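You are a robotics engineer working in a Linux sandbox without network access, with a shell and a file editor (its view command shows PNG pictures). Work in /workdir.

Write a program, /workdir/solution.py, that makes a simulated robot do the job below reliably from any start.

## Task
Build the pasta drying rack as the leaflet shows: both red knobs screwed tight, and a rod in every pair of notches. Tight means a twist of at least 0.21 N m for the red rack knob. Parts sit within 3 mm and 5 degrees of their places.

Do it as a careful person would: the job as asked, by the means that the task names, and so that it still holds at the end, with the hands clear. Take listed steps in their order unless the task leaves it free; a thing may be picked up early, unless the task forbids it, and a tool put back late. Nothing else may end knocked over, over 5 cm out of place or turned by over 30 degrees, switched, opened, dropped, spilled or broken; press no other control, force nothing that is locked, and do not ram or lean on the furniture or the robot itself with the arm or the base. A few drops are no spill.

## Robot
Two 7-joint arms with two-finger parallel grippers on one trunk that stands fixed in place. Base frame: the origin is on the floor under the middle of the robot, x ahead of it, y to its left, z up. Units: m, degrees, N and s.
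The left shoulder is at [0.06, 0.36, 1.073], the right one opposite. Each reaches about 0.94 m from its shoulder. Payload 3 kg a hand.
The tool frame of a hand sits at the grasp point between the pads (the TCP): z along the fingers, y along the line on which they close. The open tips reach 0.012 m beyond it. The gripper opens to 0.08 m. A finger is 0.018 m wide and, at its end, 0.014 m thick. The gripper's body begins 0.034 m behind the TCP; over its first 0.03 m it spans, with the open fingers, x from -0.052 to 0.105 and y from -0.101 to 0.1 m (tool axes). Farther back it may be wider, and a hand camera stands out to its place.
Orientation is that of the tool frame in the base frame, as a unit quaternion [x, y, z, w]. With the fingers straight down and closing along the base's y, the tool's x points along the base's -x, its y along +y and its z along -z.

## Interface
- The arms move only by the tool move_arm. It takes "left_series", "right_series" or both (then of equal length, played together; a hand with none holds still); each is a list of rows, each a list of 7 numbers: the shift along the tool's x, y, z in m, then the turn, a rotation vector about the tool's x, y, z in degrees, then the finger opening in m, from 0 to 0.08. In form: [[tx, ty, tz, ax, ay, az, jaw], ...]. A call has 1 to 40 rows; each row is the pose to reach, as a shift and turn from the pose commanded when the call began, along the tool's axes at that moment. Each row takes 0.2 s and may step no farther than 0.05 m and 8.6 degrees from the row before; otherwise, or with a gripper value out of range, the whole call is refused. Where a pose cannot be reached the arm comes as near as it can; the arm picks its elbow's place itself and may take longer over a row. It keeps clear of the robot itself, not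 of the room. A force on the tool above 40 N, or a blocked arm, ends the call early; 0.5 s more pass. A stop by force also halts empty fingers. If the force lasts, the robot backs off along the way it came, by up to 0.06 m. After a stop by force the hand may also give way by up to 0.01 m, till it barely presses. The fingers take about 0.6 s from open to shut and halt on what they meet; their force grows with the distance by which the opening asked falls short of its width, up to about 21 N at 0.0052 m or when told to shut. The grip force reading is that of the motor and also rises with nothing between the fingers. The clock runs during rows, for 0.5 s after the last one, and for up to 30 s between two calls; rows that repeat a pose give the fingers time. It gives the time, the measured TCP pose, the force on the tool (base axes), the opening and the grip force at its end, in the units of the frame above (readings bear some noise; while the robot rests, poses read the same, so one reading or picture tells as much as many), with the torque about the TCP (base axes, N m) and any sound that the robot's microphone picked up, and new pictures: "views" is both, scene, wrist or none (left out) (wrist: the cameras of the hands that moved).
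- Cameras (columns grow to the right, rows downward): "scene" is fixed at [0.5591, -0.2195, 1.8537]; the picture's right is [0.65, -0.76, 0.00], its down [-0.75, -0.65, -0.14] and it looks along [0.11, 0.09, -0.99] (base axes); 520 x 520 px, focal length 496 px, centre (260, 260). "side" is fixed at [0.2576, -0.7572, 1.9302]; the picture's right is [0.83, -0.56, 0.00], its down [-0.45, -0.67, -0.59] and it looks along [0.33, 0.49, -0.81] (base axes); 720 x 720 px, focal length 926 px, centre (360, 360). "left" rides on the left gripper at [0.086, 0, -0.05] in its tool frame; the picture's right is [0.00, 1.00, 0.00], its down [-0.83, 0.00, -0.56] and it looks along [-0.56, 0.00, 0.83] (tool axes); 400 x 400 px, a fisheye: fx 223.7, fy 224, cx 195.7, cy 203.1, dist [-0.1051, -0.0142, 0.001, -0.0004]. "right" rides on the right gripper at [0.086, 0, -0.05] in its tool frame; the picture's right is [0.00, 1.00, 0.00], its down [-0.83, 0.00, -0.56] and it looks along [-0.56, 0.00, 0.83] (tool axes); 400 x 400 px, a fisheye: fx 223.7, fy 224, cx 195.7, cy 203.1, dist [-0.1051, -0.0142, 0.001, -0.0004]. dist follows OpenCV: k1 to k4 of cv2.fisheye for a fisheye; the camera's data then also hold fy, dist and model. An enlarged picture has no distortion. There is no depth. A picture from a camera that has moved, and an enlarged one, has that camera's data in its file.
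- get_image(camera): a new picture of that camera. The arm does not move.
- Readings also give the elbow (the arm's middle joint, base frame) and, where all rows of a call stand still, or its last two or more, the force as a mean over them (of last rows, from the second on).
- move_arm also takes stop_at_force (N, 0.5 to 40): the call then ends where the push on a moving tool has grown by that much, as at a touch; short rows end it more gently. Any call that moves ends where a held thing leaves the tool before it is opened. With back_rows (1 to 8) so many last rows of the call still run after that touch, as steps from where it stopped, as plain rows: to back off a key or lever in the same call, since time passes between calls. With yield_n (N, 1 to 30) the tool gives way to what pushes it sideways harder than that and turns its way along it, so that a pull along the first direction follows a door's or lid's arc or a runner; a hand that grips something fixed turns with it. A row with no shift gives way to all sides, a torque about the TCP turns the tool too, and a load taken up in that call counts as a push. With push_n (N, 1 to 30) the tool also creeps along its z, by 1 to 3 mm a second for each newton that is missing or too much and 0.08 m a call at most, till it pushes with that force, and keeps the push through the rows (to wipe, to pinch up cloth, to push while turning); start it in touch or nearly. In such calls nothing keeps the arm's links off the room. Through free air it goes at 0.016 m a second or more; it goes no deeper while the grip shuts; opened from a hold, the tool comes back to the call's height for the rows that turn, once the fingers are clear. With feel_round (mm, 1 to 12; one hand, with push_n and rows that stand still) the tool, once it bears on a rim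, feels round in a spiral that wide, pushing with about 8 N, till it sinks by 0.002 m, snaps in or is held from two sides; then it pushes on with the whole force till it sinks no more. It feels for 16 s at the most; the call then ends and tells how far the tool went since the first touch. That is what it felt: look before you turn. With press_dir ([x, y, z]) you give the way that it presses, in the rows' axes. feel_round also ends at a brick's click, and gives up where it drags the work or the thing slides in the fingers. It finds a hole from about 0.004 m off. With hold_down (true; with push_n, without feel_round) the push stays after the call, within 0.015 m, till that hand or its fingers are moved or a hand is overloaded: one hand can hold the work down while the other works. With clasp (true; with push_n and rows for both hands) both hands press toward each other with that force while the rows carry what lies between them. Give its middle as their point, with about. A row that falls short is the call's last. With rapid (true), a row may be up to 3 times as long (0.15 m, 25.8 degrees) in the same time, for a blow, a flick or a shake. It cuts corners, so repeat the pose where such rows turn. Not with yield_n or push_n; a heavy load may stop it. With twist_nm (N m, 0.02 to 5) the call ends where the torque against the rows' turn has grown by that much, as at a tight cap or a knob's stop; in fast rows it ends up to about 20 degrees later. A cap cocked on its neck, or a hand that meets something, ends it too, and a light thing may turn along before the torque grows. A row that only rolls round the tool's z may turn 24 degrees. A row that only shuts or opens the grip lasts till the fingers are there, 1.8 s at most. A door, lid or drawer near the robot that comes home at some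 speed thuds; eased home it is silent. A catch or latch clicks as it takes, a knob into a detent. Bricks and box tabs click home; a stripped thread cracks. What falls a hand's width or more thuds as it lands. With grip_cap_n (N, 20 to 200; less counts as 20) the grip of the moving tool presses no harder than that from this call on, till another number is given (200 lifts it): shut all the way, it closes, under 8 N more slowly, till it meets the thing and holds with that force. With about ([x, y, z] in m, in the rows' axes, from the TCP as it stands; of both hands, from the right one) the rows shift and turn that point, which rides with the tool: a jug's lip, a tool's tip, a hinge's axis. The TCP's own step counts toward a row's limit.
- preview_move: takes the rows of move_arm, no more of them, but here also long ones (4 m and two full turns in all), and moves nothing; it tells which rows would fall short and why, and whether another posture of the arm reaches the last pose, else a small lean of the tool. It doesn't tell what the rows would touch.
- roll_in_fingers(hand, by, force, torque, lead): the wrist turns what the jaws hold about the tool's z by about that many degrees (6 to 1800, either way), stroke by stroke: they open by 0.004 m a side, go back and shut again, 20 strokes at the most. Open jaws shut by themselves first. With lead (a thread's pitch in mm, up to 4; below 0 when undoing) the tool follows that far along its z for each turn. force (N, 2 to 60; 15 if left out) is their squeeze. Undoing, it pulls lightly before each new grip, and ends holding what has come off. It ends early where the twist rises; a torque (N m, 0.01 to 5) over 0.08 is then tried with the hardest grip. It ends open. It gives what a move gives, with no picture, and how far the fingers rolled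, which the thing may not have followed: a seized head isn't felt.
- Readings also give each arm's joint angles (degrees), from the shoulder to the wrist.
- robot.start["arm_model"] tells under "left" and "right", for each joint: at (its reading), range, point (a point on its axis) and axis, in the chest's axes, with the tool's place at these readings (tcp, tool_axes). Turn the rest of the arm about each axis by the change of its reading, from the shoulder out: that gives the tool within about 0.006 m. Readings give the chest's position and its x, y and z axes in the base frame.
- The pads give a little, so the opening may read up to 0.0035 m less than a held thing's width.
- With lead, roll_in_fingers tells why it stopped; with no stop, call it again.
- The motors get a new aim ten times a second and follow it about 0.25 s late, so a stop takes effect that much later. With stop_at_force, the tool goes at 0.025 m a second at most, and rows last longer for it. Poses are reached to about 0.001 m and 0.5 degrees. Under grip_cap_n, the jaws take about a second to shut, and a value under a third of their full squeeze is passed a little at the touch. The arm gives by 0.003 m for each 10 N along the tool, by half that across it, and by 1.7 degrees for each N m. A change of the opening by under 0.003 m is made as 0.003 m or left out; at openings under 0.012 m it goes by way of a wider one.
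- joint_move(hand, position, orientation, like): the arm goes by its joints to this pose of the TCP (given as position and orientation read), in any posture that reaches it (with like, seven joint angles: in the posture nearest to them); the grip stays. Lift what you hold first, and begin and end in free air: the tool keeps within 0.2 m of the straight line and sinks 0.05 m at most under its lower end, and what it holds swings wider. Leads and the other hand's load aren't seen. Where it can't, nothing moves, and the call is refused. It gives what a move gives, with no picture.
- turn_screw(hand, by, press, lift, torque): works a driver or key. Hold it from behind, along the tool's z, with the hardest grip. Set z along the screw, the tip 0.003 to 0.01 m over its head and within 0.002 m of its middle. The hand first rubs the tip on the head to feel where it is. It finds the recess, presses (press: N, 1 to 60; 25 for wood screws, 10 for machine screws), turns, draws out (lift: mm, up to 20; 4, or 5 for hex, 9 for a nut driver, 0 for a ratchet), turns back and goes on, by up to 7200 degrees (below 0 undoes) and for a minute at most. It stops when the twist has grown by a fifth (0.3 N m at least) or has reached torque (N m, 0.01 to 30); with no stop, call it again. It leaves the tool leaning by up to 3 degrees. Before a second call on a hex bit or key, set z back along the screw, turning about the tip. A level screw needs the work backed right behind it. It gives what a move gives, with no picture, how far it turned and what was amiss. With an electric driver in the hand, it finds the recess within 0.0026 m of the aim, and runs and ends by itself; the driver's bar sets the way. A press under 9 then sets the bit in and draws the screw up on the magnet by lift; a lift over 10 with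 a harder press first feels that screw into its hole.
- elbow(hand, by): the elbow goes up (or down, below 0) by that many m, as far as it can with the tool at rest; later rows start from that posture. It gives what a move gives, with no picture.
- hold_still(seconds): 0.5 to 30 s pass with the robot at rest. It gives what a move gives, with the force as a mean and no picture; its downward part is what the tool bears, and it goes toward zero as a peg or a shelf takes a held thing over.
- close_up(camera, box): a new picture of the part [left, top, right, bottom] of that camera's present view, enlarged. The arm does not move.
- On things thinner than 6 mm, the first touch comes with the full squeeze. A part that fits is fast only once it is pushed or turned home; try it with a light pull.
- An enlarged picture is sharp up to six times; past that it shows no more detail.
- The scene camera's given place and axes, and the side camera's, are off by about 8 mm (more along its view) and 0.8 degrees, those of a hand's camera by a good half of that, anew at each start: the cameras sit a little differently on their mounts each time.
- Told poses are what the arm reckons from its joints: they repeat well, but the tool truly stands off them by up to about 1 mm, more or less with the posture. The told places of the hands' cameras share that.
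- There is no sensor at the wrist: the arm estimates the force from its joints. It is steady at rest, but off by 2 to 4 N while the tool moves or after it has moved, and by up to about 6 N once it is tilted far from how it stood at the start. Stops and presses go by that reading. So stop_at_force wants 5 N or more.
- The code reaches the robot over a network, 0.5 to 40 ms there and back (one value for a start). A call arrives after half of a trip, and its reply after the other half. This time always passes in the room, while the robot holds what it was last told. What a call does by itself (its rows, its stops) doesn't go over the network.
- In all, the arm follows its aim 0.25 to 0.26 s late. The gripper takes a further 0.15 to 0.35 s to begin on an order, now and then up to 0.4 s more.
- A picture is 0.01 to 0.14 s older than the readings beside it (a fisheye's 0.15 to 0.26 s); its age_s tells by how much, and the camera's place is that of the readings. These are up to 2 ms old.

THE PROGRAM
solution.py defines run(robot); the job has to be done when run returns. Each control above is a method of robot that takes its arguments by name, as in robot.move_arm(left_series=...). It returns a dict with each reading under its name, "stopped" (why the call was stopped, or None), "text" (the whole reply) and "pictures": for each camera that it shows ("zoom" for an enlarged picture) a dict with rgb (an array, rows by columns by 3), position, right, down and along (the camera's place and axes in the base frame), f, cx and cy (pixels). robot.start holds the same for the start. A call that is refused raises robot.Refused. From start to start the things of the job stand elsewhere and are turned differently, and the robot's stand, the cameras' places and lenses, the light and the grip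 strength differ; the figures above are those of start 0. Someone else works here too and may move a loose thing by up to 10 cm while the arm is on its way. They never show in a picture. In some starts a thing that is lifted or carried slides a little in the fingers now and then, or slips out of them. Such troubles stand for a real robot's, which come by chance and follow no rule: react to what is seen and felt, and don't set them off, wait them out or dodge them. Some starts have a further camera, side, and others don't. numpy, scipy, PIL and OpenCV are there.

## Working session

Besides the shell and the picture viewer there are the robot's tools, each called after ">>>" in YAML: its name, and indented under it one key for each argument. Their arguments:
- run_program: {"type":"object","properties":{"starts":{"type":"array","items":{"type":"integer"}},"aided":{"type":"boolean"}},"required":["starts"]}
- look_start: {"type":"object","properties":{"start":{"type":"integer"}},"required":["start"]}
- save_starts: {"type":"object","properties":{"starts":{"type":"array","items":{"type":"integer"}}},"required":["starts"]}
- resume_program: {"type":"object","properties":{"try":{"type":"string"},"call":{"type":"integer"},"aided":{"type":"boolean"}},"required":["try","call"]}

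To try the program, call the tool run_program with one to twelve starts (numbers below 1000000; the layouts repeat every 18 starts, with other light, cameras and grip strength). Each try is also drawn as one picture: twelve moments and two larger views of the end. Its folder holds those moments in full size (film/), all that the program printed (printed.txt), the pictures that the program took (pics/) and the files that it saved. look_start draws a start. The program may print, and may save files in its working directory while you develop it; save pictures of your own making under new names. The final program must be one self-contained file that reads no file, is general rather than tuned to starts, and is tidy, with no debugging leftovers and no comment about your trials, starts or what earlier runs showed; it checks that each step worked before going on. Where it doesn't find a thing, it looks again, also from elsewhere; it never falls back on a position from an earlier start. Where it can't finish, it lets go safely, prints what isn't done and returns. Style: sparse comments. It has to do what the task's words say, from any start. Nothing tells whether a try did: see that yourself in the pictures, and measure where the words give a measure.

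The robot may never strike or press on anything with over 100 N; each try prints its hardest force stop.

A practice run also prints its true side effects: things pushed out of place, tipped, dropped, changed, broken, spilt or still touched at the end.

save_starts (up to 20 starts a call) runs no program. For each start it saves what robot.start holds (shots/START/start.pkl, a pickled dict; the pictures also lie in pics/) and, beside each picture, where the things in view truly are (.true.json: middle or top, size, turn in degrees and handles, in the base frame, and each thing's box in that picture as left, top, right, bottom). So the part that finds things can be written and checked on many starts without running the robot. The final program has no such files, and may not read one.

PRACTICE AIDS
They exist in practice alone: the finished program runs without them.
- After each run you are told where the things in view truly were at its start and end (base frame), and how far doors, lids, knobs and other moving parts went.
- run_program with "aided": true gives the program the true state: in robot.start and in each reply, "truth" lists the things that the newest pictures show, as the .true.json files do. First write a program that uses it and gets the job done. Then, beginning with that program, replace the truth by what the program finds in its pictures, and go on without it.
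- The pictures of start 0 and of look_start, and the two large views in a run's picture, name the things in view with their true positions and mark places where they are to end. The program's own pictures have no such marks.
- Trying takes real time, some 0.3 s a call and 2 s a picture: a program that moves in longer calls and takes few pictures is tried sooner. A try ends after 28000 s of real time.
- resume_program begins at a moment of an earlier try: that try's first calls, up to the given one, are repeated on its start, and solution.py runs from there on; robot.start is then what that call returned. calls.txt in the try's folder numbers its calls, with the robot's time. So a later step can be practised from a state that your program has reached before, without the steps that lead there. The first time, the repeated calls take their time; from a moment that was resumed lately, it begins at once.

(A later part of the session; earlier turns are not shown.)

View /workdir/runs/052_start121/film.png

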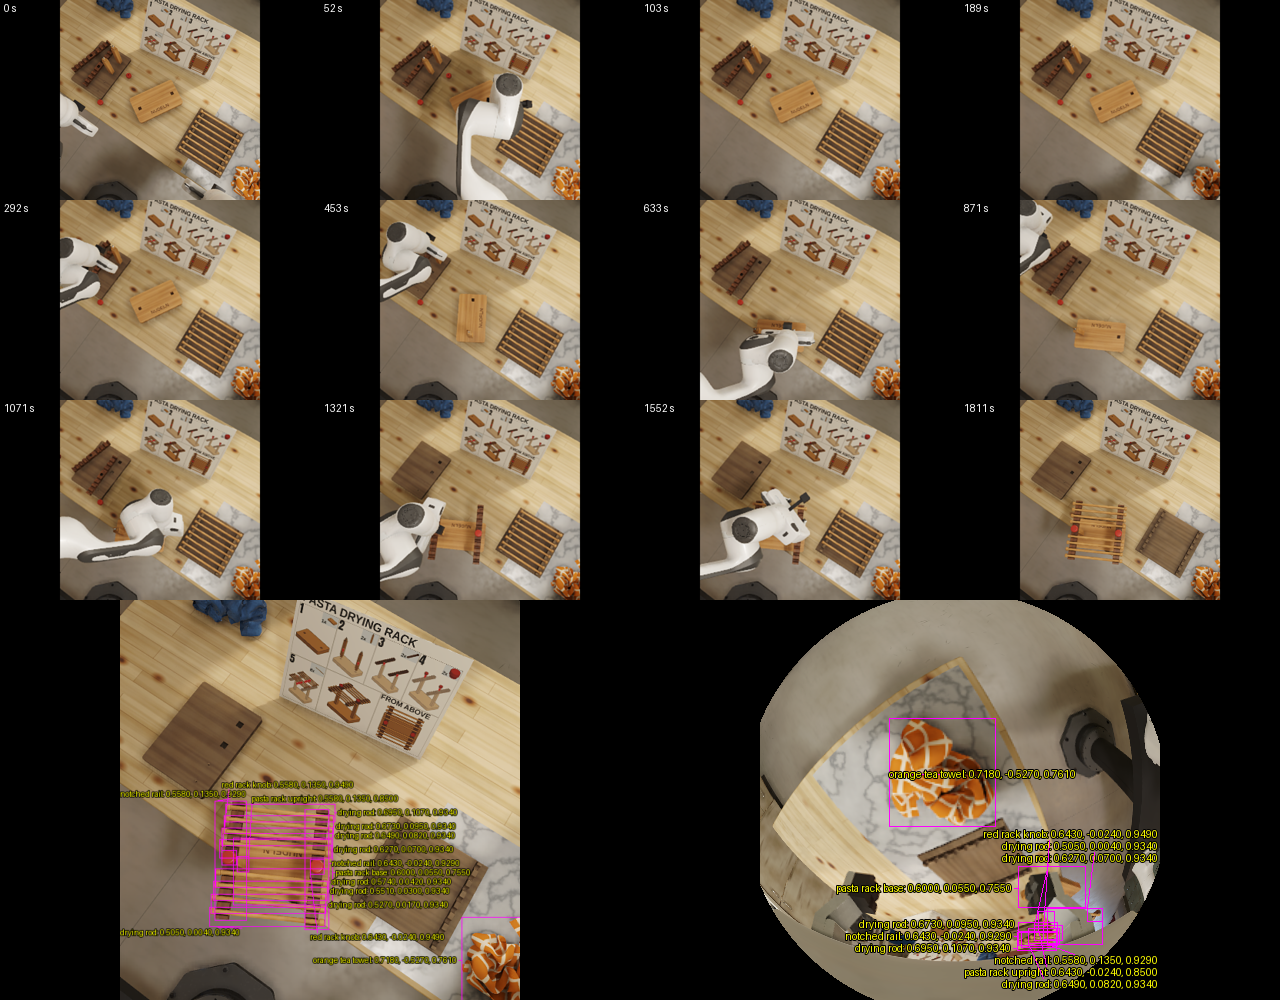

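```bash
cd /workdir; sed -n 1030,1085p runs/052_start121/log.txt | grep -v "LOOK\|sweep\|STOPPED\|>> stopped" | cut -c1-185; echo; sed -n 1313,1800p runs/052_start121/log.txt | grep -n "^==\|PRINT" | cut -c1-120 | head -40
```

```text
   THING upright [0.7794 0.1048 0.8506] yaw-148.9 tilt0.0
   THING upright [0.6257 0.0122 0.8512] yaw-145.8 tilt0.1
   THING rod [ 0.8124 -0.2431  0.7608] yaw91.3 tilt90.1
   THING rod [ 0.7824 -0.2441  0.7606] yaw91.4 tilt90.0
   THING rod [ 0.8414 -0.2425  0.7607] yaw91.4 tilt90.0
   THING rod [ 0.7522 -0.2447  0.7606] yaw91.5 tilt90.0
   THING rod [ 0.722  -0.2451  0.7606] yaw91.4 tilt89.9
   THING rod [ 0.8726 -0.2419  0.7606] yaw91.4 tilt90.0
   THING rod [ 0.6621 -0.247   0.7607] yaw91.4 tilt90.0
   THING rod [ 0.691  -0.2461  0.7606] yaw91.4 tilt89.9
   THING rail [0.7425 0.4022 0.766 ] yaw2.0 tilt0.9
   THING rail [0.7968 0.5152 0.7656] yaw166.3 tilt0.5
   THING knob [0.6213 0.3237 0.7511] yaw-12.0 tilt0.6
   THING knob [0.6975 0.6725 0.7513] yaw1.0 tilt0.2
== advance call 339 real 517 []
== mount call 339 real 517 ['place1']
340 t585 move L 17 travel<clamp<take<fill  [0.6139 0.0305 0.9805] yaw-55.5 sl20 F [1.2, 1.1, 3.4] T [0.23, 0.21, 0.16] gap 0.0354 0.1 q 11 16 19 118 6 28 -32
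341 t586 hold L 0 rest<confirm<clamp<take  [0.6139 0.0309 0.9806] yaw-55.7 sl20 F [0.0, 0.9, 2.1] T [0.15, 0.03, 0.17] gap 0.0354 0.0 q 10 16 19 118 7 28 -32
   FIT upright [81] confirm 0.87 mid [0.626  0.0124 0.8508] yaw-145.7 tilt0.3 moved [ 0.4  0.2 -0.4  0.2 -0.1  0.1] err [0.  1.4 0. ] true yaw -57.0 tilt 0
343 t588 move L 3 settle<clamp<take<fill  [0.6211 0.0201 0.943 ] yaw-55.7 sl20 F [-0.4, -1.3, 1.3] T [0.36, 0.02, 0.11] gap 0.0354 0.0 q 12 21 18 116 4 24 -30
344 t588 move L 2 settle<clamp<take<fill  [0.6211 0.0202 0.943 ] yaw-55.7 sl20 F [-0.5, -1.2, 1.4] T [0.37, 0.03, 0.12] gap 0.0354 0.2 q 12 21 18 116 4 24 -30
345 t589 move L 2 settle<clamp<take<fill  [0.62   0.0194 0.943 ] yaw-55.7 sl20 F [0.5, -0.7, 1.8] T [0.3, 0.11, 0.06] gap 0.0354 0.1 q 12 21 18 117 4 24 -30
346 t590 move L 2 settle<clamp<take<fill  [0.6205 0.0197 0.9429] yaw-55.8 sl20 F [1.3, 0.6, 1.3] T [0.19, 0.21, 0.03] gap 0.0354 0.0 q 13 21 18 117 4 24 -30
347 t592 move L 6 clamp<take<fill {'stop_at_force': 10} [0.6262 0.0123 0.917 ] yaw-55.8 sl20 F [-0.5, -0.7, 2.3] T [0.3, -0.01, 0.17] gap 0.0354 0.2 q 13 25 17 115 3 22 -30
348 t593 move L 1 grip<clamp<take<fill  [0.626  0.0123 0.9168] yaw-55.8 sl20 F [-0.5, 0.7, 2.3] T [0.09, 0.03, 0.01] gap 0.0219 23.3 q 13 25 17 115 3 22 -30
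349 t594 move L 4 take<fill  [0.6254 0.012  0.9507] yaw-55.6 sl20 F [1.0, -0.3, -6.9] T [-0.05, 0.59, 0.06] gap 0.0228 22.8 q 13 22 18 115 4 26 -30
350 t600 move L 23 travel<carry<set_upright<fill  [0.6256 0.0121 0.9603] yaw30.4 sl21 F [-0.8, -0.7, 0.9] T [0.19, 0.05, 0.02] gap 0.0213 22.9 q 49 24 -15 106 -18 43 78
351 t601 hold L 0 rest<carry<set_upright<fill  [0.6255 0.0118 0.9589] yaw30.4 sl21 F [0.1, -1.1, 1.2] T [0.2, 0.11, 0.07] gap 0.0213 23.5 q 49 24 -15 106 -18 43 78
   FIT upright [82] check_load 0.92 mid [0.6242 0.013  0.8833] yaw-59.6 tilt3.1 moved [ 1.   0.1 10.2 -0.7  3.3  0.3] err [ 0.2  1.  -0.4] true yaw 31.0 tilt 2
353 t603 move L 9 travel<carry<set_upright<fill  [0.6225 0.0108 0.9649] yaw31.3 sl23 F [-1.4, -1.5, 1.9] T [0.31, -0.05, 0.19] gap 0.0213 22.9 q 52 23 -19 108 -20 41 81
354 t604 hold L 0 rest<carry<set_upright<fill  [0.6224 0.0106 0.9643] yaw31.8 sl23 F [-0.5, -0.6, 1.6] T [0.24, 0.06, 0.21] gap 0.0213 22.5 q 52 23 -19 108 -20 41 82
   FIT upright [83] check_load 0.92 mid [0.6252 0.0116 0.8886] yaw-58.5 tilt0.5 moved [ 0.1  0.   0.1  0.  -0.1 -0. ] err [ 0.2  1.6 -0.1] true yaw 32.0 tilt 1
356 t606 move L 3 settle<bring<set_upright<fill  [0.6225 0.0103 0.9524] yaw31.2 sl23 F [-0.4, -1.6, 1.7] T [0.31, 0.13, 0.24] gap 0.0213 22.9 q 52 24 -18 108 -20 40 82
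357 t606 hold L 0 rest<set_upright<fill  [0.6225 0.0103 0.9523] yaw31.2 sl23 F [-0.4, -1.6, 1.7] T [0.33, 0.15, 0.24] gap 0.0213 23.0 q 52 24 -18 108 -20 40 82
   FIT upright [84, 85] check_load 0.86 mid [0.6251 0.0115 0.8755] yaw-59.0 tilt0.2 moved [ 0.5 -0.   1.   0.1 -0.2 -0. ] err [ 1.1  1.5 -1.3] true yaw 31.0 tilt 1
   FIT base [84, 85] check_target 0.63 mid [0.7056 0.0595 0.7554] yaw-148.9 tilt0.0 moved [ 3.3  1.1  0.  -0.   0.   0. ] err [105.6   4.5   0.4] true yaw 118.0 tilt 0
360 t608 move L 2 settle<bring<insert<set_upright  [0.626  0.0115 0.9491] yaw31.2 sl23 F [-0.8, -1.6, 1.2] T [0.35, 0.16, 0.18] gap 0.0213 23.1 q 52 25 -18 108 -20 39 81
361 t609 move L 4 lower<insert<set_upright<fill {'stop_at_force': 6} [0.6262 0.0112 0.946 ] yaw31.2 sl23 F [-0.1, -2.7, 2.7] T [0.42, 0.25, 0.22] gap 0.0213 22.8 q 52 25 -18 108 -20 39 
362 t610 move L 1 insert<set_upright<fill  [0.626  0.0117 0.9494] yaw31.2 sl23 F [-0.4, -1.9, 0.8] T [0.35, 0.16, 0.21] gap 0.0213 22.6 q 52 25 -18 108 -20 39 81
363 t611 move L 2 settle<bring<insert<set_upright  [0.6271 0.0123 0.9492] yaw31.1 sl23 F [-1.4, -2.9, 0.1] T [0.37, -0.01, 0.22] gap 0.0213 23.3 q 52 25 -18 107 -20 40 81
364 t612 move L 2 settle<bring<insert<set_upright  [0.6261 0.0117 0.9489] yaw31.2 sl23 F [0.6, -2.5, 0.8] T [0.27, 0.21, 0.31] gap 0.0213 23.3 q 52 25 -18 108 -20 39 81
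365 t613 move L 2 settle<bring<insert<set_upright  [0.6263 0.0115 0.95  ] yaw31.2 sl23 F [0.4, -2.2, 1.3] T [0.29, 0.22, 0.3] gap 0.0213 22.9 q 52 24 -18 108 -20 40 81
366 t614 move L 2 settle<bring<insert<set_upright  [0.627  0.0121 0.9498] yaw31.2 sl24 F [-0.4, -1.6, 0.9] T [0.24, 0.08, 0.25] gap 0.0213 22.3 q 52 25 -19 108 -21 39 82
367 t615 move L 4 lower<insert<set_upright<fill {'stop_at_force': 6} [0.6273 0.012  0.9461] yaw31.2 sl24 F [0.5, -1.2, 1.5] T [0.26, 0.28, 0.2] gap 0.0213 23.3 q 52 25 -19 108 -21 39 82
368 t616 move L 1 insert<set_upright<fill  [0.6267 0.0128 0.9486] yaw31.3 sl24 F [-0.8, -2.7, 0.6] T [0.39, 0.02, 0.15] gap 0.0213 23.3 q 52 25 -19 108 -21 39 82
369 t617 move L 2 settle<bring<insert<set_upright  [0.6257 0.0109 0.9495] yaw31.1 sl23 F [-0.6, -0.8, 1.7] T [0.16, 0.01, 0.06] gap 0.0213 23.0 q 52 25 -18 107 -20 40 81
370 t618 move L 2 settle<bring<insert<set_upright  [0.625  0.0104 0.9494] yaw31.2 sl23 F [0.0, -1.7, 1.8] T [0.37, 0.08, 0.1] gap 0.0213 22.6 q 52 24 -18 108 -20 40 81

1:== SETBACK in advance the upright does not go home
2:PRINT setback: the upright does not go home
3:== let_go call 530 real 716 []
16:== review call 541 real 735 []
47:== inspect_rack call 564 real 762 []
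136:== advance call 594 real 808 []
137:== mount call 594 real 808 ['place1']
397:== advance call 781 real 1054 []
398:== mount call 781 real 1054 ['place3']
428:== advance call 806 real 1101 []
429:== mount call 806 real 1101 ['place2']
457:== advance call 829 real 1148 []
458:== mount call 829 real 1148 ['place5']
481:== screw call 846 real 1180 ['place5']
```

```bash
cd /workdir; cat dev/sh.py | head -30; python dev/sh.py 052_start121 "[63]" 700 best
```

```text
exec(open('/workdir/dev/lib.py').read())
run=glob.glob('/workdir/runs/%s_*'%sys.argv[1])[0] if '_' not in sys.argv[1] else '/workdir/runs/'+sys.argv[1]
V=views_of(run+'/log.pkl'); sel=eval(sys.argv[2]); size=int(sys.argv[3]) if len(sys.argv)>3 else 500; mode=sys.argv[4] if len(sys.argv)>4 else 'best'
ims=[]
for i in sel:
    v=V[i]; F=v.entry.get('fits',[]); best={}
    for k,(n,p0,p,b) in enumerate(F):
        key=n if mode=='best' else k
        if key not in best or b>best[key][0]: best[key]=(b,Part(SH[n],p))
    im=overlay(v,[p for b,p in best.values() if b>.3] if mode!='none' else [],size/v.rgb.shape[1])
    cv2.putText(im,str(v.tag)[:40],(4,16),0,.5,(255,255,255),1); ims.append(im)
mont(ims,'/workdir/tmp/a.png',min(len(ims),max(2,1600//size)),size)
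```

View /workdir/tmp/a.png

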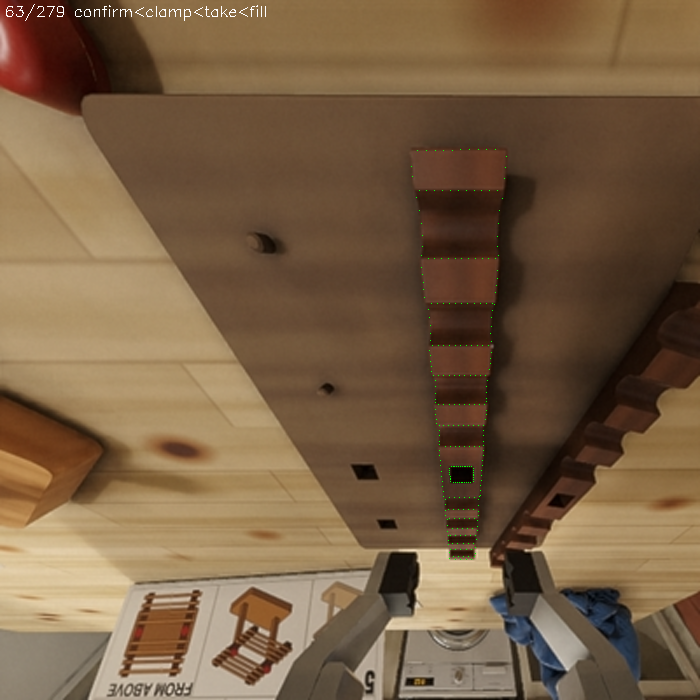

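```bash
cd /workdir; sed -n 1449,1712p runs/052_start121/log.txt | grep -v "LOOK\|sweep\|STOPPED\|>> stopped\|settle" | cut -c1-185 | head -30;  sed -n 1700,1712p runs/052_start121/log.txt | cut -c1-170; grep -n "THING" runs/052_start121/log.txt | sed -n 1,40p | grep "rail\|knob"
```

```text
== mount call 594 real 808 ['place1']
595 t884 move L 16 travel<clamp<take<fill  [0.6286 0.7343 0.9717] yaw33.8 sl20 F [-0.9, -0.8, 1.0] T [0.2, 0.04, 0.1] gap 0.0357 0.0 q -6 23 -28 111 22 28 -14
596 t885 hold L 0 rest<confirm<clamp<take  [0.6287 0.7343 0.9717] yaw33.7 sl20 F [-0.5, -1.3, 1.5] T [0.26, 0.09, 0.12] gap 0.0357 0.1 q -6 23 -28 111 22 28 -14
   FIT upright [104] confirm 0.83 mid [0.6489 0.7473 0.8402] yaw-58.3 tilt0.3 moved [-0.8 -0.5 -0.1 -0.1  0.4 -1.9] err [-1.1  0.3  0.4] true yaw 31.0 tilt 0
599 t888 move L 6 clamp<take<fill {'stop_at_force': 10} [0.6492 0.7473 0.9066] yaw31.3 sl19 F [-0.7, -2.0, 2.5] T [0.4, 0.07, 0.18] gap 0.0357 0.0 q -11 33 -22 105 26 25 -19
600 t890 move L 1 grip<clamp<take<fill  [0.6491 0.7476 0.9059] yaw31.4 sl19 F [0.3, 0.4, 1.9] T [0.11, 0.18, 0.14] gap 0.0219 23.4 q -11 33 -22 105 26 25 -19
601 t891 move L 4 take<fill  [0.649  0.7472 0.9414] yaw31.4 sl19 F [-0.5, -2.0, -0.5] T [0.34, 0.0, 0.23] gap 0.0219 22.7 q -10 30 -24 105 24 29 -17
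602 t898 move L 30 travel<carry<set_upright<fill  [ 0.6428 -0.0235  0.9542] yaw-151.6 sl20 F [0.2, 1.6, 1.0] T [-0.04, -0.07, 0.33] gap 0.0216 23.4 q 19 40 13 76 8 74 -124
603 t899 hold L 0 rest<carry<set_upright<fill  [ 0.6428 -0.0235  0.9544] yaw-151.5 sl20 F [-0.1, 1.5, 0.0] T [-0.07, -0.09, 0.33] gap 0.0216 22.8 q 19 40 13 76 8 74 -124
   FIT upright [105] check_load 0.92 mid [ 0.6427 -0.0243  0.8889] yaw118.5 tilt0.9 moved [ 0.2 -0.1 -0.3 -0.5 -0.5  0.2] err [0.7 1.7 0.1] true yaw -151.0 tilt 1
606 t901 hold L 0 rest<set_upright<fill  [ 0.6426 -0.0239  0.9425] yaw-151.9 sl19 F [-0.2, -0.2, 0.8] T [0.12, -0.05, 0.08] gap 0.0216 23.1 q 19 41 13 76 7 73 -124
   FIT upright [106, 107] check_load 0.86 mid [ 0.643  -0.0237  0.8769] yaw118.1 tilt0.4 moved [-0.2 -0.   0.1 -0.1  0.1 -0. ] err [1.  1.3 0.2] true yaw -152.0 tilt 0
   FIT base [106, 107] check_target 0.76 mid [0.5965 0.0546 0.7554] yaw-61.7 tilt0.0 moved [-3.4 -1.1  0.  -0.   0.   0.1] err [-3.5 -0.4  0.4] true yaw 118.0 tilt 0
610 t904 move L 4 lower<insert<set_upright<fill {'stop_at_force': 6} [ 0.6399 -0.0246  0.9357] yaw-151.4 sl20 F [2.1, 0.3, 1.9] T [0.07, 0.11, 0.15] gap 0.0216 23.2 q 19 41 13 77 7 72 -
611 t905 move L 1 insert<set_upright<fill  [ 0.6398 -0.0247  0.9384] yaw-151.4 sl20 F [2.0, -0.3, 0.8] T [0.19, 0.21, 0.14] gap 0.0216 23.2 q 19 41 13 77 7 73 -123
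613 t907 move L 4 lower<insert<set_upright<fill {'stop_at_force': 6} [ 0.6384 -0.0245  0.9355] yaw-151.6 sl19 F [1.3, -0.3, 1.1] T [0.24, 0.1, 0.18] gap 0.0216 22.9 q 19 41 13 78 7 71 -
614 t908 move L 1 insert<set_upright<fill  [ 0.638  -0.0245  0.9382] yaw-151.6 sl20 F [0.0, -0.4, 0.8] T [0.22, 0.05, 0.18] gap 0.0216 22.9 q 19 41 13 78 7 72 -123
619 t913 move L 4 lower<insert<set_upright<fill {'stop_at_force': 6} [ 0.6401 -0.0241  0.9358] yaw-152.0 sl19 F [0.7, 0.3, 1.2] T [0.16, 0.08, 0.24] gap 0.0216 22.8 q 19 41 13 77 7 72 -
620 t913 move L 1 insert<set_upright<fill  [ 0.6399 -0.024   0.9374] yaw-152.2 sl19 F [-0.6, 0.8, 0.9] T [0.02, -0.03, 0.23] gap 0.0216 23.0 q 19 41 13 77 7 72 -124
623 t916 move L 4 lower<insert<set_upright<fill {'stop_at_force': 6} [ 0.6394 -0.0254  0.9358] yaw-151.6 sl19 F [0.2, 0.3, 0.9] T [0.03, 0.04, 0.14] gap 0.0216 23.3 q 19 41 13 77 7 72 -
624 t917 move L 1 insert<set_upright<fill  [ 0.6393 -0.0254  0.9375] yaw-151.6 sl19 F [-0.6, 0.6, 0.5] T [0.01, -0.07, 0.16] gap 0.0216 23.0 q 19 41 13 77 7 72 -123
629 t922 move L 4 lower<insert<set_upright<fill {'stop_at_force': 6} [ 0.6392 -0.0237  0.9354] yaw-151.6 sl20 F [-0.9, -0.1, 2.1] T [0.12, -0.1, 0.24] gap 0.0216 23.3 q 19 41 14 77 7 72
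630 t923 move L 1 insert<set_upright<fill  [ 0.6391 -0.0235  0.9384] yaw-151.6 sl20 F [-1.0, 1.3, 0.5] T [-0.01, -0.07, 0.29] gap 0.0216 23.3 q 19 41 14 77 7 72 -124
635 t928 move L 4 lower<insert<set_upright<fill {'stop_at_force': 6} [ 0.6395 -0.0254  0.9356] yaw-151.8 sl20 F [0.7, 1.1, 1.4] T [-0.05, -0.06, 0.25] gap 0.0216 23.2 q 19 41 14 77 7 72
636 t929 move L 1 insert<set_upright<fill  [ 0.6389 -0.0252  0.9385] yaw-151.8 sl20 F [0.2, -0.5, 0.4] T [0.1, -0.01, 0.16] gap 0.0216 23.3 q 19 41 14 77 7 73 -123
641 t934 move L 4 lower<insert<set_upright<fill {'stop_at_force': 6} [ 0.6381 -0.0244  0.9357] yaw-151.4 sl19 F [-0.3, -0.4, 2.0] T [0.33, -0.18, 0.09] gap 0.0216 23.4 q 19 41 14 78 7 7
642 t935 move L 1 insert<set_upright<fill  [ 0.6377 -0.0243  0.9376] yaw-151.4 sl20 F [0.0, -0.5, 1.1] T [0.3, -0.12, 0.12] gap 0.0216 22.9 q 18 40 14 78 7 71 -123
645 t938 move L 4 lower<insert<set_upright<fill {'stop_at_force': 6} [ 0.6403 -0.0248  0.9356] yaw-151.7 sl20 F [0.0, 0.8, 2.5] T [0.05, -0.15, 0.16] gap 0.0216 23.0 q 19 41 14 77 7 72 
646 t939 move L 1 insert<set_upright<fill  [ 0.64   -0.0247  0.9383] yaw-151.7 sl20 F [0.5, 0.4, -0.4] T [0.02, -0.1, 0.14] gap 0.0216 23.6 q 19 41 14 77 7 72 -123
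648 t941 move L 4 lower<insert<set_upright<fill {'stop_at_force': 6} [ 0.6397 -0.0242  0.9353] yaw-151.7 sl20 F [0.2, 0.2, 1.0] T [0.05, -0.13, 0.17] gap 0.0216 22.5 q 18 41 14 77 7 72 
773 t1063 move L 1 insert<set_upright<fill  [ 0.6427 -0.0252  0.9378] yaw-151.7 sl20 F [1.2, 0.7, 0.9] T [0.09, 0.18, 0.21] gap 0.0216 22.9 q 16 43 17 75 4 74 -122
774 t1064 move L 2 settle<bring<insert<set_upright  [ 0.6404 -0.0216  0.9383] yaw-151.8 sl19 F [0.4, 0.0, 1.0] T [0.13, 0.1, 0.04] gap 0.0216 22.8 q 16 41 17 77 4 72 -122
775 t1064 move L 2 settle<bring<insert<set_upright  [ 0.6403 -0.0217  0.9382] yaw-151.8 sl19 F [0.4, 0.0, 1.0] T [0.14, 0.11, 0.03] gap 0.0216 22.9 q 16 41 17 77 4 72 -12
776 t1066 move L 2 settle<bring<insert<set_upright  [ 0.6399 -0.0232  0.9381] yaw-151.3 sl19 F [0.9, 1.7, 0.7] T [-0.04, 0.18, 0.1] gap 0.0216 23.3 q 16 41 17 77 4 72 -12
777 t1066 move L 2 settle<bring<insert<set_upright  [ 0.6408 -0.0228  0.9388] yaw-151.8 sl19 F [1.9, 0.3, 1.1] T [0.13, 0.23, 0.05] gap 0.0216 22.5 q 16 41 17 77 4 72 -12
778 t1068 move L 4 lower<insert<set_upright<fill {'stop_at_force': 6} [ 0.641  -0.0223  0.9298] yaw-151.8 sl19 F [0.7, 0.5, 2.0] T [-0.08, -0.02, 0.2] gap 0.0216 23.4 q 1
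779 t1069 move L 6 lower<insert<set_upright<fill {'stop_at_force': 10} [ 0.6411 -0.0226  0.9162] yaw-151.8 sl19 F [0.4, -0.4, 8.7] T [0.05, 0.12, 0.21] gap 0.0216 23.5 q 
780 t1071 move L 1 grip<withdraw<release<set_upright  [ 0.6411 -0.0227  0.9161] yaw-151.8 sl19 F [0.3, 0.2, 2.3] T [0.07, -0.05, 0.21] gap 0.0357 0.2 q 16 43 17 78 4 70 -
781 t1073 move L 7 withdraw<release<set_upright<fill  [ 0.6616 -0.0113  0.9779] yaw-151.8 sl19 F [0.9, 1.1, 0.4] T [0.06, 0.06, 0.11] gap 0.0357 0.1 q 15 42 18 70 4 79 -1
== advance call 781 real 1054 []
== mount call 781 real 1054 ['place3']
782 t1076 move L 12 travel<clamp<take<fill  [0.7508 0.4025 0.8411] yaw-177.9 sl8 F [0.4, -0.1, 1.7] T [0.25, 0.12, 0.23] gap 0.0357 0.0 q -11 46 10 82 -8 60 -177
783 t1077 hold L 0 rest<confirm<clamp<take  [0.7511 0.4023 0.8415] yaw-177.9 sl8 F [-0.5, -0.4, 0.5] T [0.3, 0.0, 0.18] gap 0.0357 0.1 q -11 46 9 82 -8 60 -176
556:   THING rail [0.77   0.4431 0.7656] yaw0.1 tilt0.1
557:   THING rail [0.7965 0.5153 0.7654] yaw166.3 tilt0.6
558:   THING knob [0.8211 0.2896 0.7514] yaw-0.7 tilt179.3
559:   THING knob [0.6215 0.3239 0.7515] yaw-7.2 tilt0.1
805:   THING rail [0.7695 0.4429 0.7655] yaw0.1 tilt0.5
806:   THING rail [0.7966 0.5152 0.7655] yaw166.3 tilt0.6
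807:   THING knob [0.6977 0.6721 0.7514] yaw-149.3 tilt0.6
808:   THING knob [0.6217 0.3239 0.7513] yaw-11.3 tilt0.7
```

```bash
cd /workdir; cat dev/rv.py; grep -n "^TENON_Z\|FOOT_Z\|RAIL_SEAT_Z *=\|^NOTCH_X\|^BOARD_HOLES\|^TRAY\|^ROD " src/a_geo.py | head; S=rod timeout 900 python dev/rv.py 052_start107 2>&1 | cut -c1-150 | tail -50
```

```text
exec(open('/workdir/dev/lib.py').read())
import re
SHAPES=dict(SH)
t=open('/workdir/dev/tail.py').read(); 
class D: job=None
exec(t[t.index('def unplain'):t.index('def snapshot')])
KEY={'upright':UPRIGHT,'notched rail':RAIL,'knob':KNOB,'drying rod':ROD}
def truths(views):
    T=[]
    for v in views:
        for t in v.entry['truth'] or []:
            for k,s in KEY.items():
                if k in t['name'] and not any(s is o and np.linalg.norm(np.subtract(c,t['centre']))<.004 for o,c,_ in T): T.append((s,np.array(t['centre']),t))
    return T
class Off(Job):
    def sweep(self): return [(None,v) for v in self.V[:7]]
    def rack_view(self,arm):
        v=self.V[7]; self.base,b=fit(self.base,[v],(0.003,0.003,0,0,0,1.5),screens=self.rack); return v
    def view_of(self,*a,**k): return self.V[8]
    def inspect_rack(self):
        if 'rack_view' not in self.V[7].tag: return self.V[6],[]
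        r=super().inspect_rack(); self.notes.append('filled%s strays%d'%([PLACES.index(p) for p in self.filled],len(r[1]))); return r
    def err(self,part):
        return min([np.linalg.norm(c-part.middle) for s,c,_ in self.T if s is part.shape],default=1)
    def examine(self,part):
        e=self.err(part); self.notes.append('%s%s%.0f'%(part.shape.name[:3],'~' if e<.02 else '!',e*1e3)+('@%.2f,%.2f'%tuple(part.middle[:2]) if e>.02 else ''))
        if e>.02: self.forget(part)
if os.environ.get('S'):
    _bf=best_fit
    def best_fit(group,views,*a,**k):
        p,b=_bf(group,views,*a,**k); f=sys._getframe(1)
        if p.shape.name==os.environ['S'] and 'survey' in f.f_locals: print('  ',len(group),p.middle.round(3),'tilt%.0f b%.2f like%.2f err%.0f'%(p.tilt,b,f.f_locals['survey'].likeness(p),D.job.err(p)*1e3),'T'*f.f_locals.get('thorough',0))
        return p,b
for run in sys.argv[1:]:
    d='/workdir/runs/'+run; V=views_of(d+'/log.pkl'); L=open(d+'/log.txt').read()
    if run<'038':
        b=truth_of(int(run.split('start')[1]))['pasta rack base'][0]
        for side in 'left','right':
            W=[v for v in V if v.entry['side']==side]; cal=[v for v in W if 'calibrate' in v.tag][:3]
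            m=solve_mount(Part(BASE,flat(*b['centre'][:2],.7705,b['yaw'])),cal,[v for v in V[:7] if v in W],cal[0].mount,0)[0]
            for v in W: v.camera=v.tool@m
    calls=[int(c) for c in re.findall(r'== review call (\d+)',L)]; first=None
    for n,c in enumerate(calls):
        if os.environ.get('R') and n and str(n) not in os.environ['R'].split(','): continue
        i=next((i for i,v in enumerate(V) if 'sweep' in v.tag and int(v.tag.split()[0].split('/')[1])>c),None)
        if i is None or len(V)<i+9: continue
        job=D.job=Off.__new__(Off); job.left=job.right=None
        st=pickle.load(open(d+'/states/%d.pkl'%c,'rb'))[1]; job.__dict__.update({k:unplain(v) for k,v in st.items()})
        job.V,job.notes,job.T=V[i:i+9],[],truths(V[i:i+9])
        job.phantoms=[]; job.clutter=CL if n else 0.0
        if n==0:
            job.table=.7405; job.calibrated=True; job.base=job.find_slab(Survey(job.V[:7],.7405),BASE)
        else:
            job.board,job.tray=first if first and not os.environ.get('FRESH') else (None,None)
            job.loose=[p for p in job.loose if job.err(p)<.02]
        t0=time.time()
        try: job.review()
        except Setback as e: job.notes.append(str(e))
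        if n==0: CL=Survey(job.V[:7],.7405).without(job.things()).patches()
        first=first or (job.board,job.tray)
        bad=['%s%.0f'%(p.shape.name[:3],job.err(p)*1e3) for p in job.loose if job.err(p)>.004]
        print(run,c,'%.0fs'%(time.time()-t0),'board',job.board.middle[:2].round(3),'%.0f'%heading(job.board.pose[:3,0]),'tray',job.tray.middle[:2].round(3),'%.0f'%heading(job.tray.pose[:3,0]),' '.join(job.notes),'| missing',{s.name:job.missing(s) for s in KEY.values() if job.missing(s)},'off',bad,flush=True)
191:FOOT_Z, RAIL_SEAT_Z, TENON_Z, KNOB_SEAT_Z, STUD_Z = -0.019, 0.15, 0.1665, 0.168, 0.18
193:NOTCH_X = sorted(side * (0.03 + 0.026 * i) for side in (-1, 1) for i in range(4))
194:BOARD_HOLES, BOARD_PEGS = [(0.015, -0.06), (0.085, -0.06)], [(-0.05, -0.06), (-0.105, -0.06)]
227:TRAY = slab("rod board", "stained", 0.125, 0.125, 0.004, 0.003,
235:                ends=[block((-0.007, -0.007, FOOT_Z), (0.007, 0.007, 0.004), 0.0007),
241:ROD = Shape("rod", "wood", turned=True, rounded=[lathe((0.005, -0.108), (0.005, 0.108))], ends=[
   1 [0.72 0.1  0.77] tilt89 b0.62 like0.45 err169 T
   1 [0.749 0.039 0.772] tilt89 b0.55 like0.68 err162 T
   1 [0.64  0.128 0.772] tilt91 b0.65 like0.09 err162 T
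   2 [0.785 0.016 0.935] tilt90 b0.84 like0.00 err1 T
   2 [0.698 0.126 0.96 ] tilt84 b0.43 like0.32 err47 T
   2 [0.75  0.057 0.936] tilt90 b0.69 like1.00 err12 T
   2 [0.728 0.098 0.933] tilt92 b0.42 like0.51 err37 T
   2 [0.673 0.097 0.935] tilt90 b0.88 like0.01 err2 T
   2 [0.737 0.082 0.934] tilt91 b0.63 like0.00 err26 T
   2 [0.669 0.124 0.936] tilt92 b0.38 like0.43 err21 T
   1 [0.75  0.041 0.774] tilt90 b0.54 like0.68 err160 T
   1 [0.64  0.128 0.771] tilt91 b0.67 like0.08 err163 T
   1 [0.732 0.056 0.772] tilt89 b0.52 like0.66 err163 T
   1 [0.704 0.078 0.774] tilt88 b0.48 like0.61 err162 T
   1 [0.629 0.081 0.779] tilt93 b0.48 like0.65 err159 T
   1 [0.699 0.096 0.776] tilt93 b0.40 like0.59 err160 T
   1 [0.72 0.1  0.77] tilt89 b0.62 like0.45 err169 T
   1 [0.748 0.039 0.772] tilt88 b0.58 like0.68 err163 T
   1 [0.637 0.123 0.772] tilt91 b0.68 like0.09 err163 T
   2 [0.785 0.016 0.935] tilt90 b0.84 like0.00 err1 T
   2 [0.697 0.124 0.941] tilt89 b0.43 like0.42 err38 T
   2 [0.748 0.054 0.935] tilt90 b0.72 like1.00 err9 T
   2 [0.729 0.1   0.947] tilt92 b0.40 like0.47 err42 T
   2 [0.673 0.097 0.935] tilt90 b0.88 like0.00 err2 T
   2 [0.741 0.088 0.935] tilt91 b0.60 like0.00 err34 T
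   2 [0.669 0.124 0.935] tilt92 b0.42 like0.41 err21 T
   1 [0.749 0.04  0.774] tilt90 b0.55 like0.68 err160 T
   1 [0.637 0.123 0.772] tilt92 b0.68 like0.09 err162 T
   1 [0.732 0.057 0.775] tilt90 b0.46 like0.65 err160 T
   1 [0.704 0.078 0.774] tilt88 b0.50 like0.61 err162 T
   1 [0.634 0.078 0.78 ] tilt91 b0.38 like0.68 err159 T
   1 [0.701 0.093 0.773] tilt93 b0.45 like0.50 err164 T
   1 [0.72 0.1  0.77] tilt90 b0.58 like0.46 err168 T
   1 [0.749 0.039 0.772] tilt89 b0.56 like0.68 err162 T
   1 [0.637 0.123 0.773] tilt92 b0.66 like0.09 err161 T
   2 [0.785 0.016 0.935] tilt90 b0.84 like0.00 err1 T
   2 [0.695 0.122 0.947] tilt90 b0.47 like0.45 err37 T
   2 [0.744 0.058 0.939] tilt90 b0.50 like0.57 err12 T
   2 [0.728 0.099 0.94 ] tilt93 b0.46 like0.48 err39 T
   2 [0.672 0.097 0.935] tilt90 b0.87 like0.00 err2 T
   2 [0.736 0.083 0.949] tilt100 b0.61 like0.27 err31 T
   2 [0.669 0.124 0.933] tilt91 b0.41 like0.42 err20 T
052_start107 679 20s board [0.738 0.378] -3 tray [ 0.769 -0.277] 1 filled[0, 1, 2, 3, 4, 5, 7, 8, 9, 10, 11, 12, 13] strays0 rod!157@0.75,0.04 rod!158
   1 [0.758 0.036 0.778] tilt90 b0.64 like0.12 err157 
   1 [0.729 0.059 0.778] tilt90 b0.48 like0.71 err156 
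   1 [ 0.664 -0.28   0.761] tilt90 b0.96 like0.32 err1 
   1 [0.638 0.122 0.778] tilt90 b0.60 like0.17 err157 
   1 [0.623 0.693 0.747] tilt90 b0.40 like0.02 err596 
   1 [0.765 0.166 0.778] tilt90 b0.40 like0.44 err193 
052_start107 713 4s board [0.738 0.378] -3 tray [ 0.769 -0.277] 1 filled[0, 1, 2, 3, 4, 5, 7, 8, 9, 10, 11, 12, 13] strays0 | missing {} off []
```

```bash
cd /workdir; sed -n 222,245p src/a_geo.py; cat src/c_find.py | sed -n 1,196p
```

```text
BASE = slab("base", "wood", 0.12, 0.07, 0.03, 0.012,
            marks=[strokes(rectangle(x - 0.0076, x + 0.0076, -0.0076, 0.0076, 0)) for x in (-HOLE_X, HOLE_X)])
PEGS = Shape("pegs", None, sharp=[lathe((0.0025, 0), (0.0025, 0.008)) + (x, y, 0) for x, y in BOARD_PEGS])
BOARD = slab("parts board", "dark", 0.135, 0.1, 0.016, 0.01, pieces=[peg.points for peg in PEGS.solids])
TRAY = slab("rod board", "stained", 0.125, 0.125, 0.004, 0.003,
            pieces=[block((-0.125, y - 0.006, 0), (0.125, y + 0.006, 0.0198)) for y in (-RIB_Y, RIB_Y)],
            lines=[strokes(rectangle(x - 0.008, x + 0.008, y - 0.006, y + 0.006, 0.02))
                   for x in 0.03 * np.arange(-3, 4) for y in (-RIB_Y, RIB_Y)])
RAIL = make_rail()
UPRIGHT = Shape("upright", "wood",
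                rounded=[block((-0.0109, -0.0109, 0.001), (0.0109, 0.0109, RAIL_SEAT_Z - 0.001), 0.001),
                         lathe((0.003, TENON_Z - 0.002), (0.003, STUD_Z - 0.0015), (0.002, STUD_Z - 0.0005))],
                ends=[block((-0.007, -0.007, FOOT_Z), (0.007, 0.007, 0.004), 0.0007),
                      block((-0.0069, -0.0069, RAIL_SEAT_Z - 0.004), (0.0069, 0.0069, TENON_Z), 0.001)])
KNOB = Shape("knob", "red", turned=True,
             rounded=[lathe((0.011, 0.004), (0.0145, 0.008), (0.0145, 0.018), (0.014, 0.02), (0.0125, 0.0215),
                            (0.0105, 0.022)), lathe((0.011, 0), (0.011, 0.004))],
             lines=[strokes(ring(0.011, 0)), strokes(ring(0.0145, 0.008))], marks=[strokes(ring(0.0034, 0, 12))])
ROD = Shape("rod", "wood", turned=True, rounded=[lathe((0.005, -0.108), (0.005, 0.108))], ends=[
    lathe(*[(r, side * z) for r, z in [(0.0062, 0.1055), (0.0075, 0.107), (0.0075, 0.1125), (0.0065, 0.1155),
                                       (0.004, 0.1165)]]) for side in (-1, 1)])
FINGER = Shape("finger", None, sharp=[np.vstack([block((-0.01, 0, -0.008), (0.01, 0.016, 0.013)),
                                                 block((-0.012, 0, -0.04), (0.012, 0.028, -0.02))])])
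# ---------------------------------------------------------------- finding things

CELL = 0.002
GRID = np.stack(np.meshgrid(np.arange(0.48, 1.06, CELL), np.arange(-0.86, 0.86, CELL), indexing="ij"), axis=-1)


def band(values, low, high, soft):
    return np.clip((values - low) / soft + 0.5, 0, 1) * np.clip((high - values) / soft + 0.5, 0, 1)


def sample(image, spots):
    spots = np.float32(spots).clip(-9, 9999)
    return cv2.remap(image, spots[..., 0], spots[..., 1], cv2.INTER_LINEAR)


def read_plan(plan, points):
    return sample(plan, (points[None, :, 1::-1] - GRID[0, 0, ::-1]) / CELL)[0]


def uncovered(view, screens):
    """Weights for a picture's pixels: none behind screens, most where it looks straight down."""
    rows, columns = np.indices(view.rgb.shape[:2])
    rays = unit(np.dstack([columns - view.centre[0], rows - view.centre[1], np.full(rows.shape, view.f)]))
    weights = np.float32((-rays @ view.camera[2, :3]).clip(0) ** 8)
    for screen in [*view.screens, *screens]:
        for solid in screen.shape.solids:
            hull = cv2.convexHull(np.int32(view.project(apply(screen.pose, solid.points)).clip(-9999, 9999).round()))
            cv2.fillConvexPoly(weights, hull, 0)
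            cv2.polylines(weights, [hull], True, 0, 3)
    return weights


def colour_maps(view, table):
    """How well each pixel matches each material, judged against the colour of the table."""
    red, green, blue = np.moveaxis(np.log(cv2.GaussianBlur(np.float32(view.rgb), (0, 0), 0.7) + 6), 2, 0)
    tones = np.dstack([red - green, green - blue, green])
    spots = view.project(np.dstack([GRID[::3, ::3], np.full(GRID[::3, ::3].shape[:2], table)]))
    usual = sample(tones, spots)[sample(uncovered(view, ()), spots) > 0.05]
    usual = likely = usual[usual[:, 2] > np.percentile(usual[:, 2], 35)]
    likely = likely[likely[:, 1] - likely[:, 0] > np.percentile(likely[:, 1] - likely[:, 0], 60)]
    tone = np.median(likely, axis=0)
    for _ in range(5):
        nearness = np.exp(-(((usual - tone) / (0.04, 0.08, 0.4)) ** 2).sum(axis=1))
        tone = np.average(usual, axis=0, weights=nearness + 1e-9)
    redness, yellowness, brightness = np.moveaxis(np.float32(tones - tone), 2, 0)
    wooden = band(redness, 0.06, 0.6, 0.06) * band(brightness, -1.1, 9, 0.5)
    lighter = brightness - cv2.GaussianBlur(brightness, (0, 0), 0.025 * view.f)
    return {"yellowness": yellowness,
            "table": band(redness, -0.07, 0.11, 0.04) * band(yellowness, -0.13, 0.5, 0.06),
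            "stained": band(redness, 0.07, 9, 0.06),
            "wood": band(redness, 0.06, 0.5, 0.06) * band(yellowness, -0.05, 9, 0.1) * band(brightness, -0.45, 9, 0.4),
            "shaded wood": wooden,
            "raised wood": wooden * band(lighter, 0.03, 9, 0.25),
            "dark": band(redness, 0.06, 0.3, 0.06) * band(brightness, -9, -0.4, 0.3),
            "brown": band(redness, 0.27, 0.7, 0.14) * band(brightness, -9, -0.4, 0.3),
            "red": band(redness, 0.55, 9, 0.3) * band(yellowness, -9, 0.12, 0.15)}


class Survey:
    """The table from above, put together from wide pictures."""

    def __init__(self, views, table, clutter=0.0):
        self.views, self.table, self.clutter = views, table, clutter
        self.maps = [colour_maps(view, table) for view in views]
        self.weights = [uncovered(view, ()) for view in views]

    def without(self, parts):
        """The same survey, blind where these parts show."""
        survey = copy.copy(self)
        survey.weights = [uncovered(view, parts) for view in self.views]
        return survey

    def read(self, colour, points):
        """The match with a material at an array of points, and the weight of the views that show them."""
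        total = weight = 0
        for view, maps, weights in zip(self.views, self.maps, self.weights):
            spots = view.project(points)
            here = sample(weights, spots)
            total, weight = total + here * sample(maps[colour], spots), weight + here
        return total / (weight + 1e-4), weight

    def plan(self, colour, z):
        match, weight = self.read(colour, np.dstack([GRID, np.full(GRID.shape[:2], z)]))
        return np.float32(np.where(weight > 1e-3, match, 0.3))

    def likeness(self, part):
        """How much of the part shows in its own colour."""
        points = apply(part.pose, part.shape.middle + (part.shape.cover - part.shape.middle) * 0.6)
        match, weight = self.read("shaded wood" if part.standing else part.shape.colour, points[None])
        return match[weight > 1e-3].mean() if (weight > 1e-3).any() else 0.0

    def bars(self, colour, z, length, width, count):
        """Places (x, y, yaw) where a rectangle of this material stands out most."""
        plan, rim = self.plan(colour, z), np.clip(width / 2, 0.008, 0.014)
        reach = int(np.hypot(length / 2 + rim, width / 2 + rim) / CELL) + 1
        offsets = np.stack(np.mgrid[-reach:reach + 1, -reach:reach + 1], axis=-1) * CELL
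        yaws = np.arange(0, 180, 2.5) if length > 0.1 else [0.0]
        best, which = np.full(plan.shape, -1.0), np.zeros(plan.shape)
        for yaw in yaws:
            beyond = (np.abs(offsets @ turn(z=yaw)[:2, :2]) - (length / 2, width / 2)).max(axis=2)
            inside = band(beyond, -0.02, 0, CELL) + 0.3 * band(beyond, -9, -0.02, CELL)
            outside = band(beyond, 0.002, 0.002 + rim, CELL)
            score = cv2.filter2D(plan, -1, np.float32(inside / inside.sum() - 0.7 * outside / outside.sum()))
            which, best = np.where(score > best, yaw, which), np.maximum(score, best)
        return self.peaks(best, which, length, width, count)

    def posts(self, count):
        """Places where something slim and wooden stands."""
        grid, layers = GRID[::2, ::2], zip(self.views, self.maps, self.weights)
        total = weight = 0
        for (view, maps, weights), rise in itertools.product(layers, (0.05, 0.1, 0.15)):
            points = np.dstack([grid, np.full(grid.shape[:2], self.table + 0.02 + rise)])
            aside = 0.022 * unit(np.cross(points - view.eye, UP))
            middle, left, right = (sample(maps["shaded wood"], view.project(points + k * aside)) for k in (0, -1, 1))
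            here = np.float32(sample(weights, view.project(points)) > 0.01)
            total, weight = total + here * (middle - 0.3 * (left + right)), weight + here
        score = cv2.resize(np.float32(total / (weight + 1.5)), GRID.shape[1::-1])
        return self.peaks(cv2.GaussianBlur(score, (0, 0), 2), np.zeros(score.shape), 0.03, 0.03, count)

    def patches(self):
        """Where wide patches of the parts' colours lie."""
        dense = cv2.GaussianBlur(self.plan("stained", self.table + 0.01), (0, 0), 0.025 / CELL) > 0.5
        return np.float32(cv2.dilate(np.uint8(dense), np.ones((25, 25))))

    def peaks(self, score, yaws, length, width, count):
        found, score = [], score * (1 - 0.6 * self.clutter)
        while len(found) < count and score.max() > 0.12:
            cell = np.unravel_index(score.argmax(), score.shape)
            found.append((*GRID[cell], yaws[cell]))
            away = np.abs((GRID - GRID[cell]) @ turn(z=yaws[cell])[:2, :2])
            score = np.where((away < (0.6 * length + 0.006, 0.6 * width + 0.006)).all(axis=2), -1, score)
        return found

    def brink(self, slabs):
        """For each cell, how far it lies within the table's edges: long lines beyond which its colour ends for good."""
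        tone, weight = self.read("yellowness", np.dstack([GRID, np.full(GRID.shape[:2], self.table)]))
        tone = np.pad(np.float32(np.where(weight > 3e-3, tone, np.nan))[1:-1, 1:-1], 1, constant_values=np.nan)
        corners = np.vstack([slab.corners for slab in slabs])[:, :2]
        middle, inside = corners.mean(axis=0), np.ones(tone.shape)
        for side, span, nearest in (180, 0.5, -0.05), (90, 0.18, 0.0), (-90, 0.18, 0.0):
            lines = []
            for yaw in side + np.arange(-10, 10, 0.25):
                outward, along = turn(z=yaw)[:2, :2].T
                offsets = ((corners - middle) @ outward).max() + np.arange(nearest, 0.6, CELL)
                spots = middle + offsets[:, None, None] * outward + np.linspace(-span, span, 100)[:, None] * along
                tones = sample(tone, ((spots - GRID[0, 0]) / CELL).clip(0, np.array(tone.shape) - 1)[..., ::-1])
                within, beyond, farther = tones[:-24], tones[4:-20], tones[24:]
                clarity = (np.nan_to_num(within - beyond).clip(-0.3, 0.3)
                           - 2 * np.nan_to_num(farther - beyond - 0.05).clip(0, 0.3)).mean(axis=1)
                lines.append((clarity.max(), offsets[clarity.argmax() + 2], *outward))
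            clarity, offset, *outward = max(lines)
            if clarity > 0.06:
                inside = np.minimum(inside, offset - (GRID - middle) @ outward)
        return np.float32(inside)

    def ground(self, parts, brink):
        """For each cell, how far it lies within the part of the table that is bare but for these parts."""
        bare = np.uint8(self.plan("table", self.table) > 0.5)
        for part in parts:
            corners = (part.corners[:, :2] - GRID[0, 0])[:, ::-1] / CELL
            cells = np.vstack([corners + way for way in ring(7, 0, 8)[:, :2]])
            cv2.fillConvexPoly(bare, cv2.convexHull(np.int32(cells)), 1)
        bare = cv2.morphologyEx(cv2.medianBlur(bare, 5), cv2.MORPH_CLOSE, np.ones((21, 21)), borderValue=0)
        return np.minimum(cv2.distanceTransform(np.pad(bare, 1), cv2.DIST_L2, 5)[1:-1, 1:-1] * CELL, brink)


def table_height(views):
    """The height at which neighbouring wide views agree best."""
    textures = []
    for view in views:
        grey = np.log(np.float32(view.rgb).mean(axis=2) + 12)
        detail = cv2.GaussianBlur(grey, (0, 0), 2) - cv2.GaussianBlur(grey, (0, 0), 8)
        textures.append(detail.clip(-0.04, 0.04) * (uncovered(view, ()) > 0))

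    def agreement(z):
        points = np.dstack([GRID[::3, ::3], np.full(GRID[::3, ::3].shape[:2], z)])
        seen = [sample(texture, view.project(points)) for view, texture in zip(views, textures)]
        pairs = [(a[a * b != 0], b[a * b != 0]) for a, b in itertools.pairwise(seen)]
        return sum(a @ b / (np.linalg.norm(a) * np.linalg.norm(b) + 1e-9) for a, b in pairs)

    return max(views[0].eye[2] - np.arange(0.24, 0.56, 0.004), key=agreement)


def red_middle(view, point):
    """Where the red patch nearest to a point lies, at that point's height."""
    red, green, _ = np.moveaxis(np.log(cv2.GaussianBlur(np.float32(view.rgb), (0, 0), 1.5) + 6), 2, 0)
    _, _, sizes, middles = cv2.connectedComponentsWithStats(np.uint8(red - green > 0.85))
    least = (0.012 * view.f / np.linalg.norm(point - view.eye)) ** 2
    middles = middles[1:][sizes[1:, cv2.CC_STAT_AREA] > least]
    if not len(middles):
        return point
    middle = middles[np.linalg.norm(middles - view.project(point), axis=1).argmin()]
    ray = view.camera[:3, :3] @ np.r_[middle - view.centre, view.f]
    return view.eye + ray * (point[2] - view.eye[2]) / ray[2]
```

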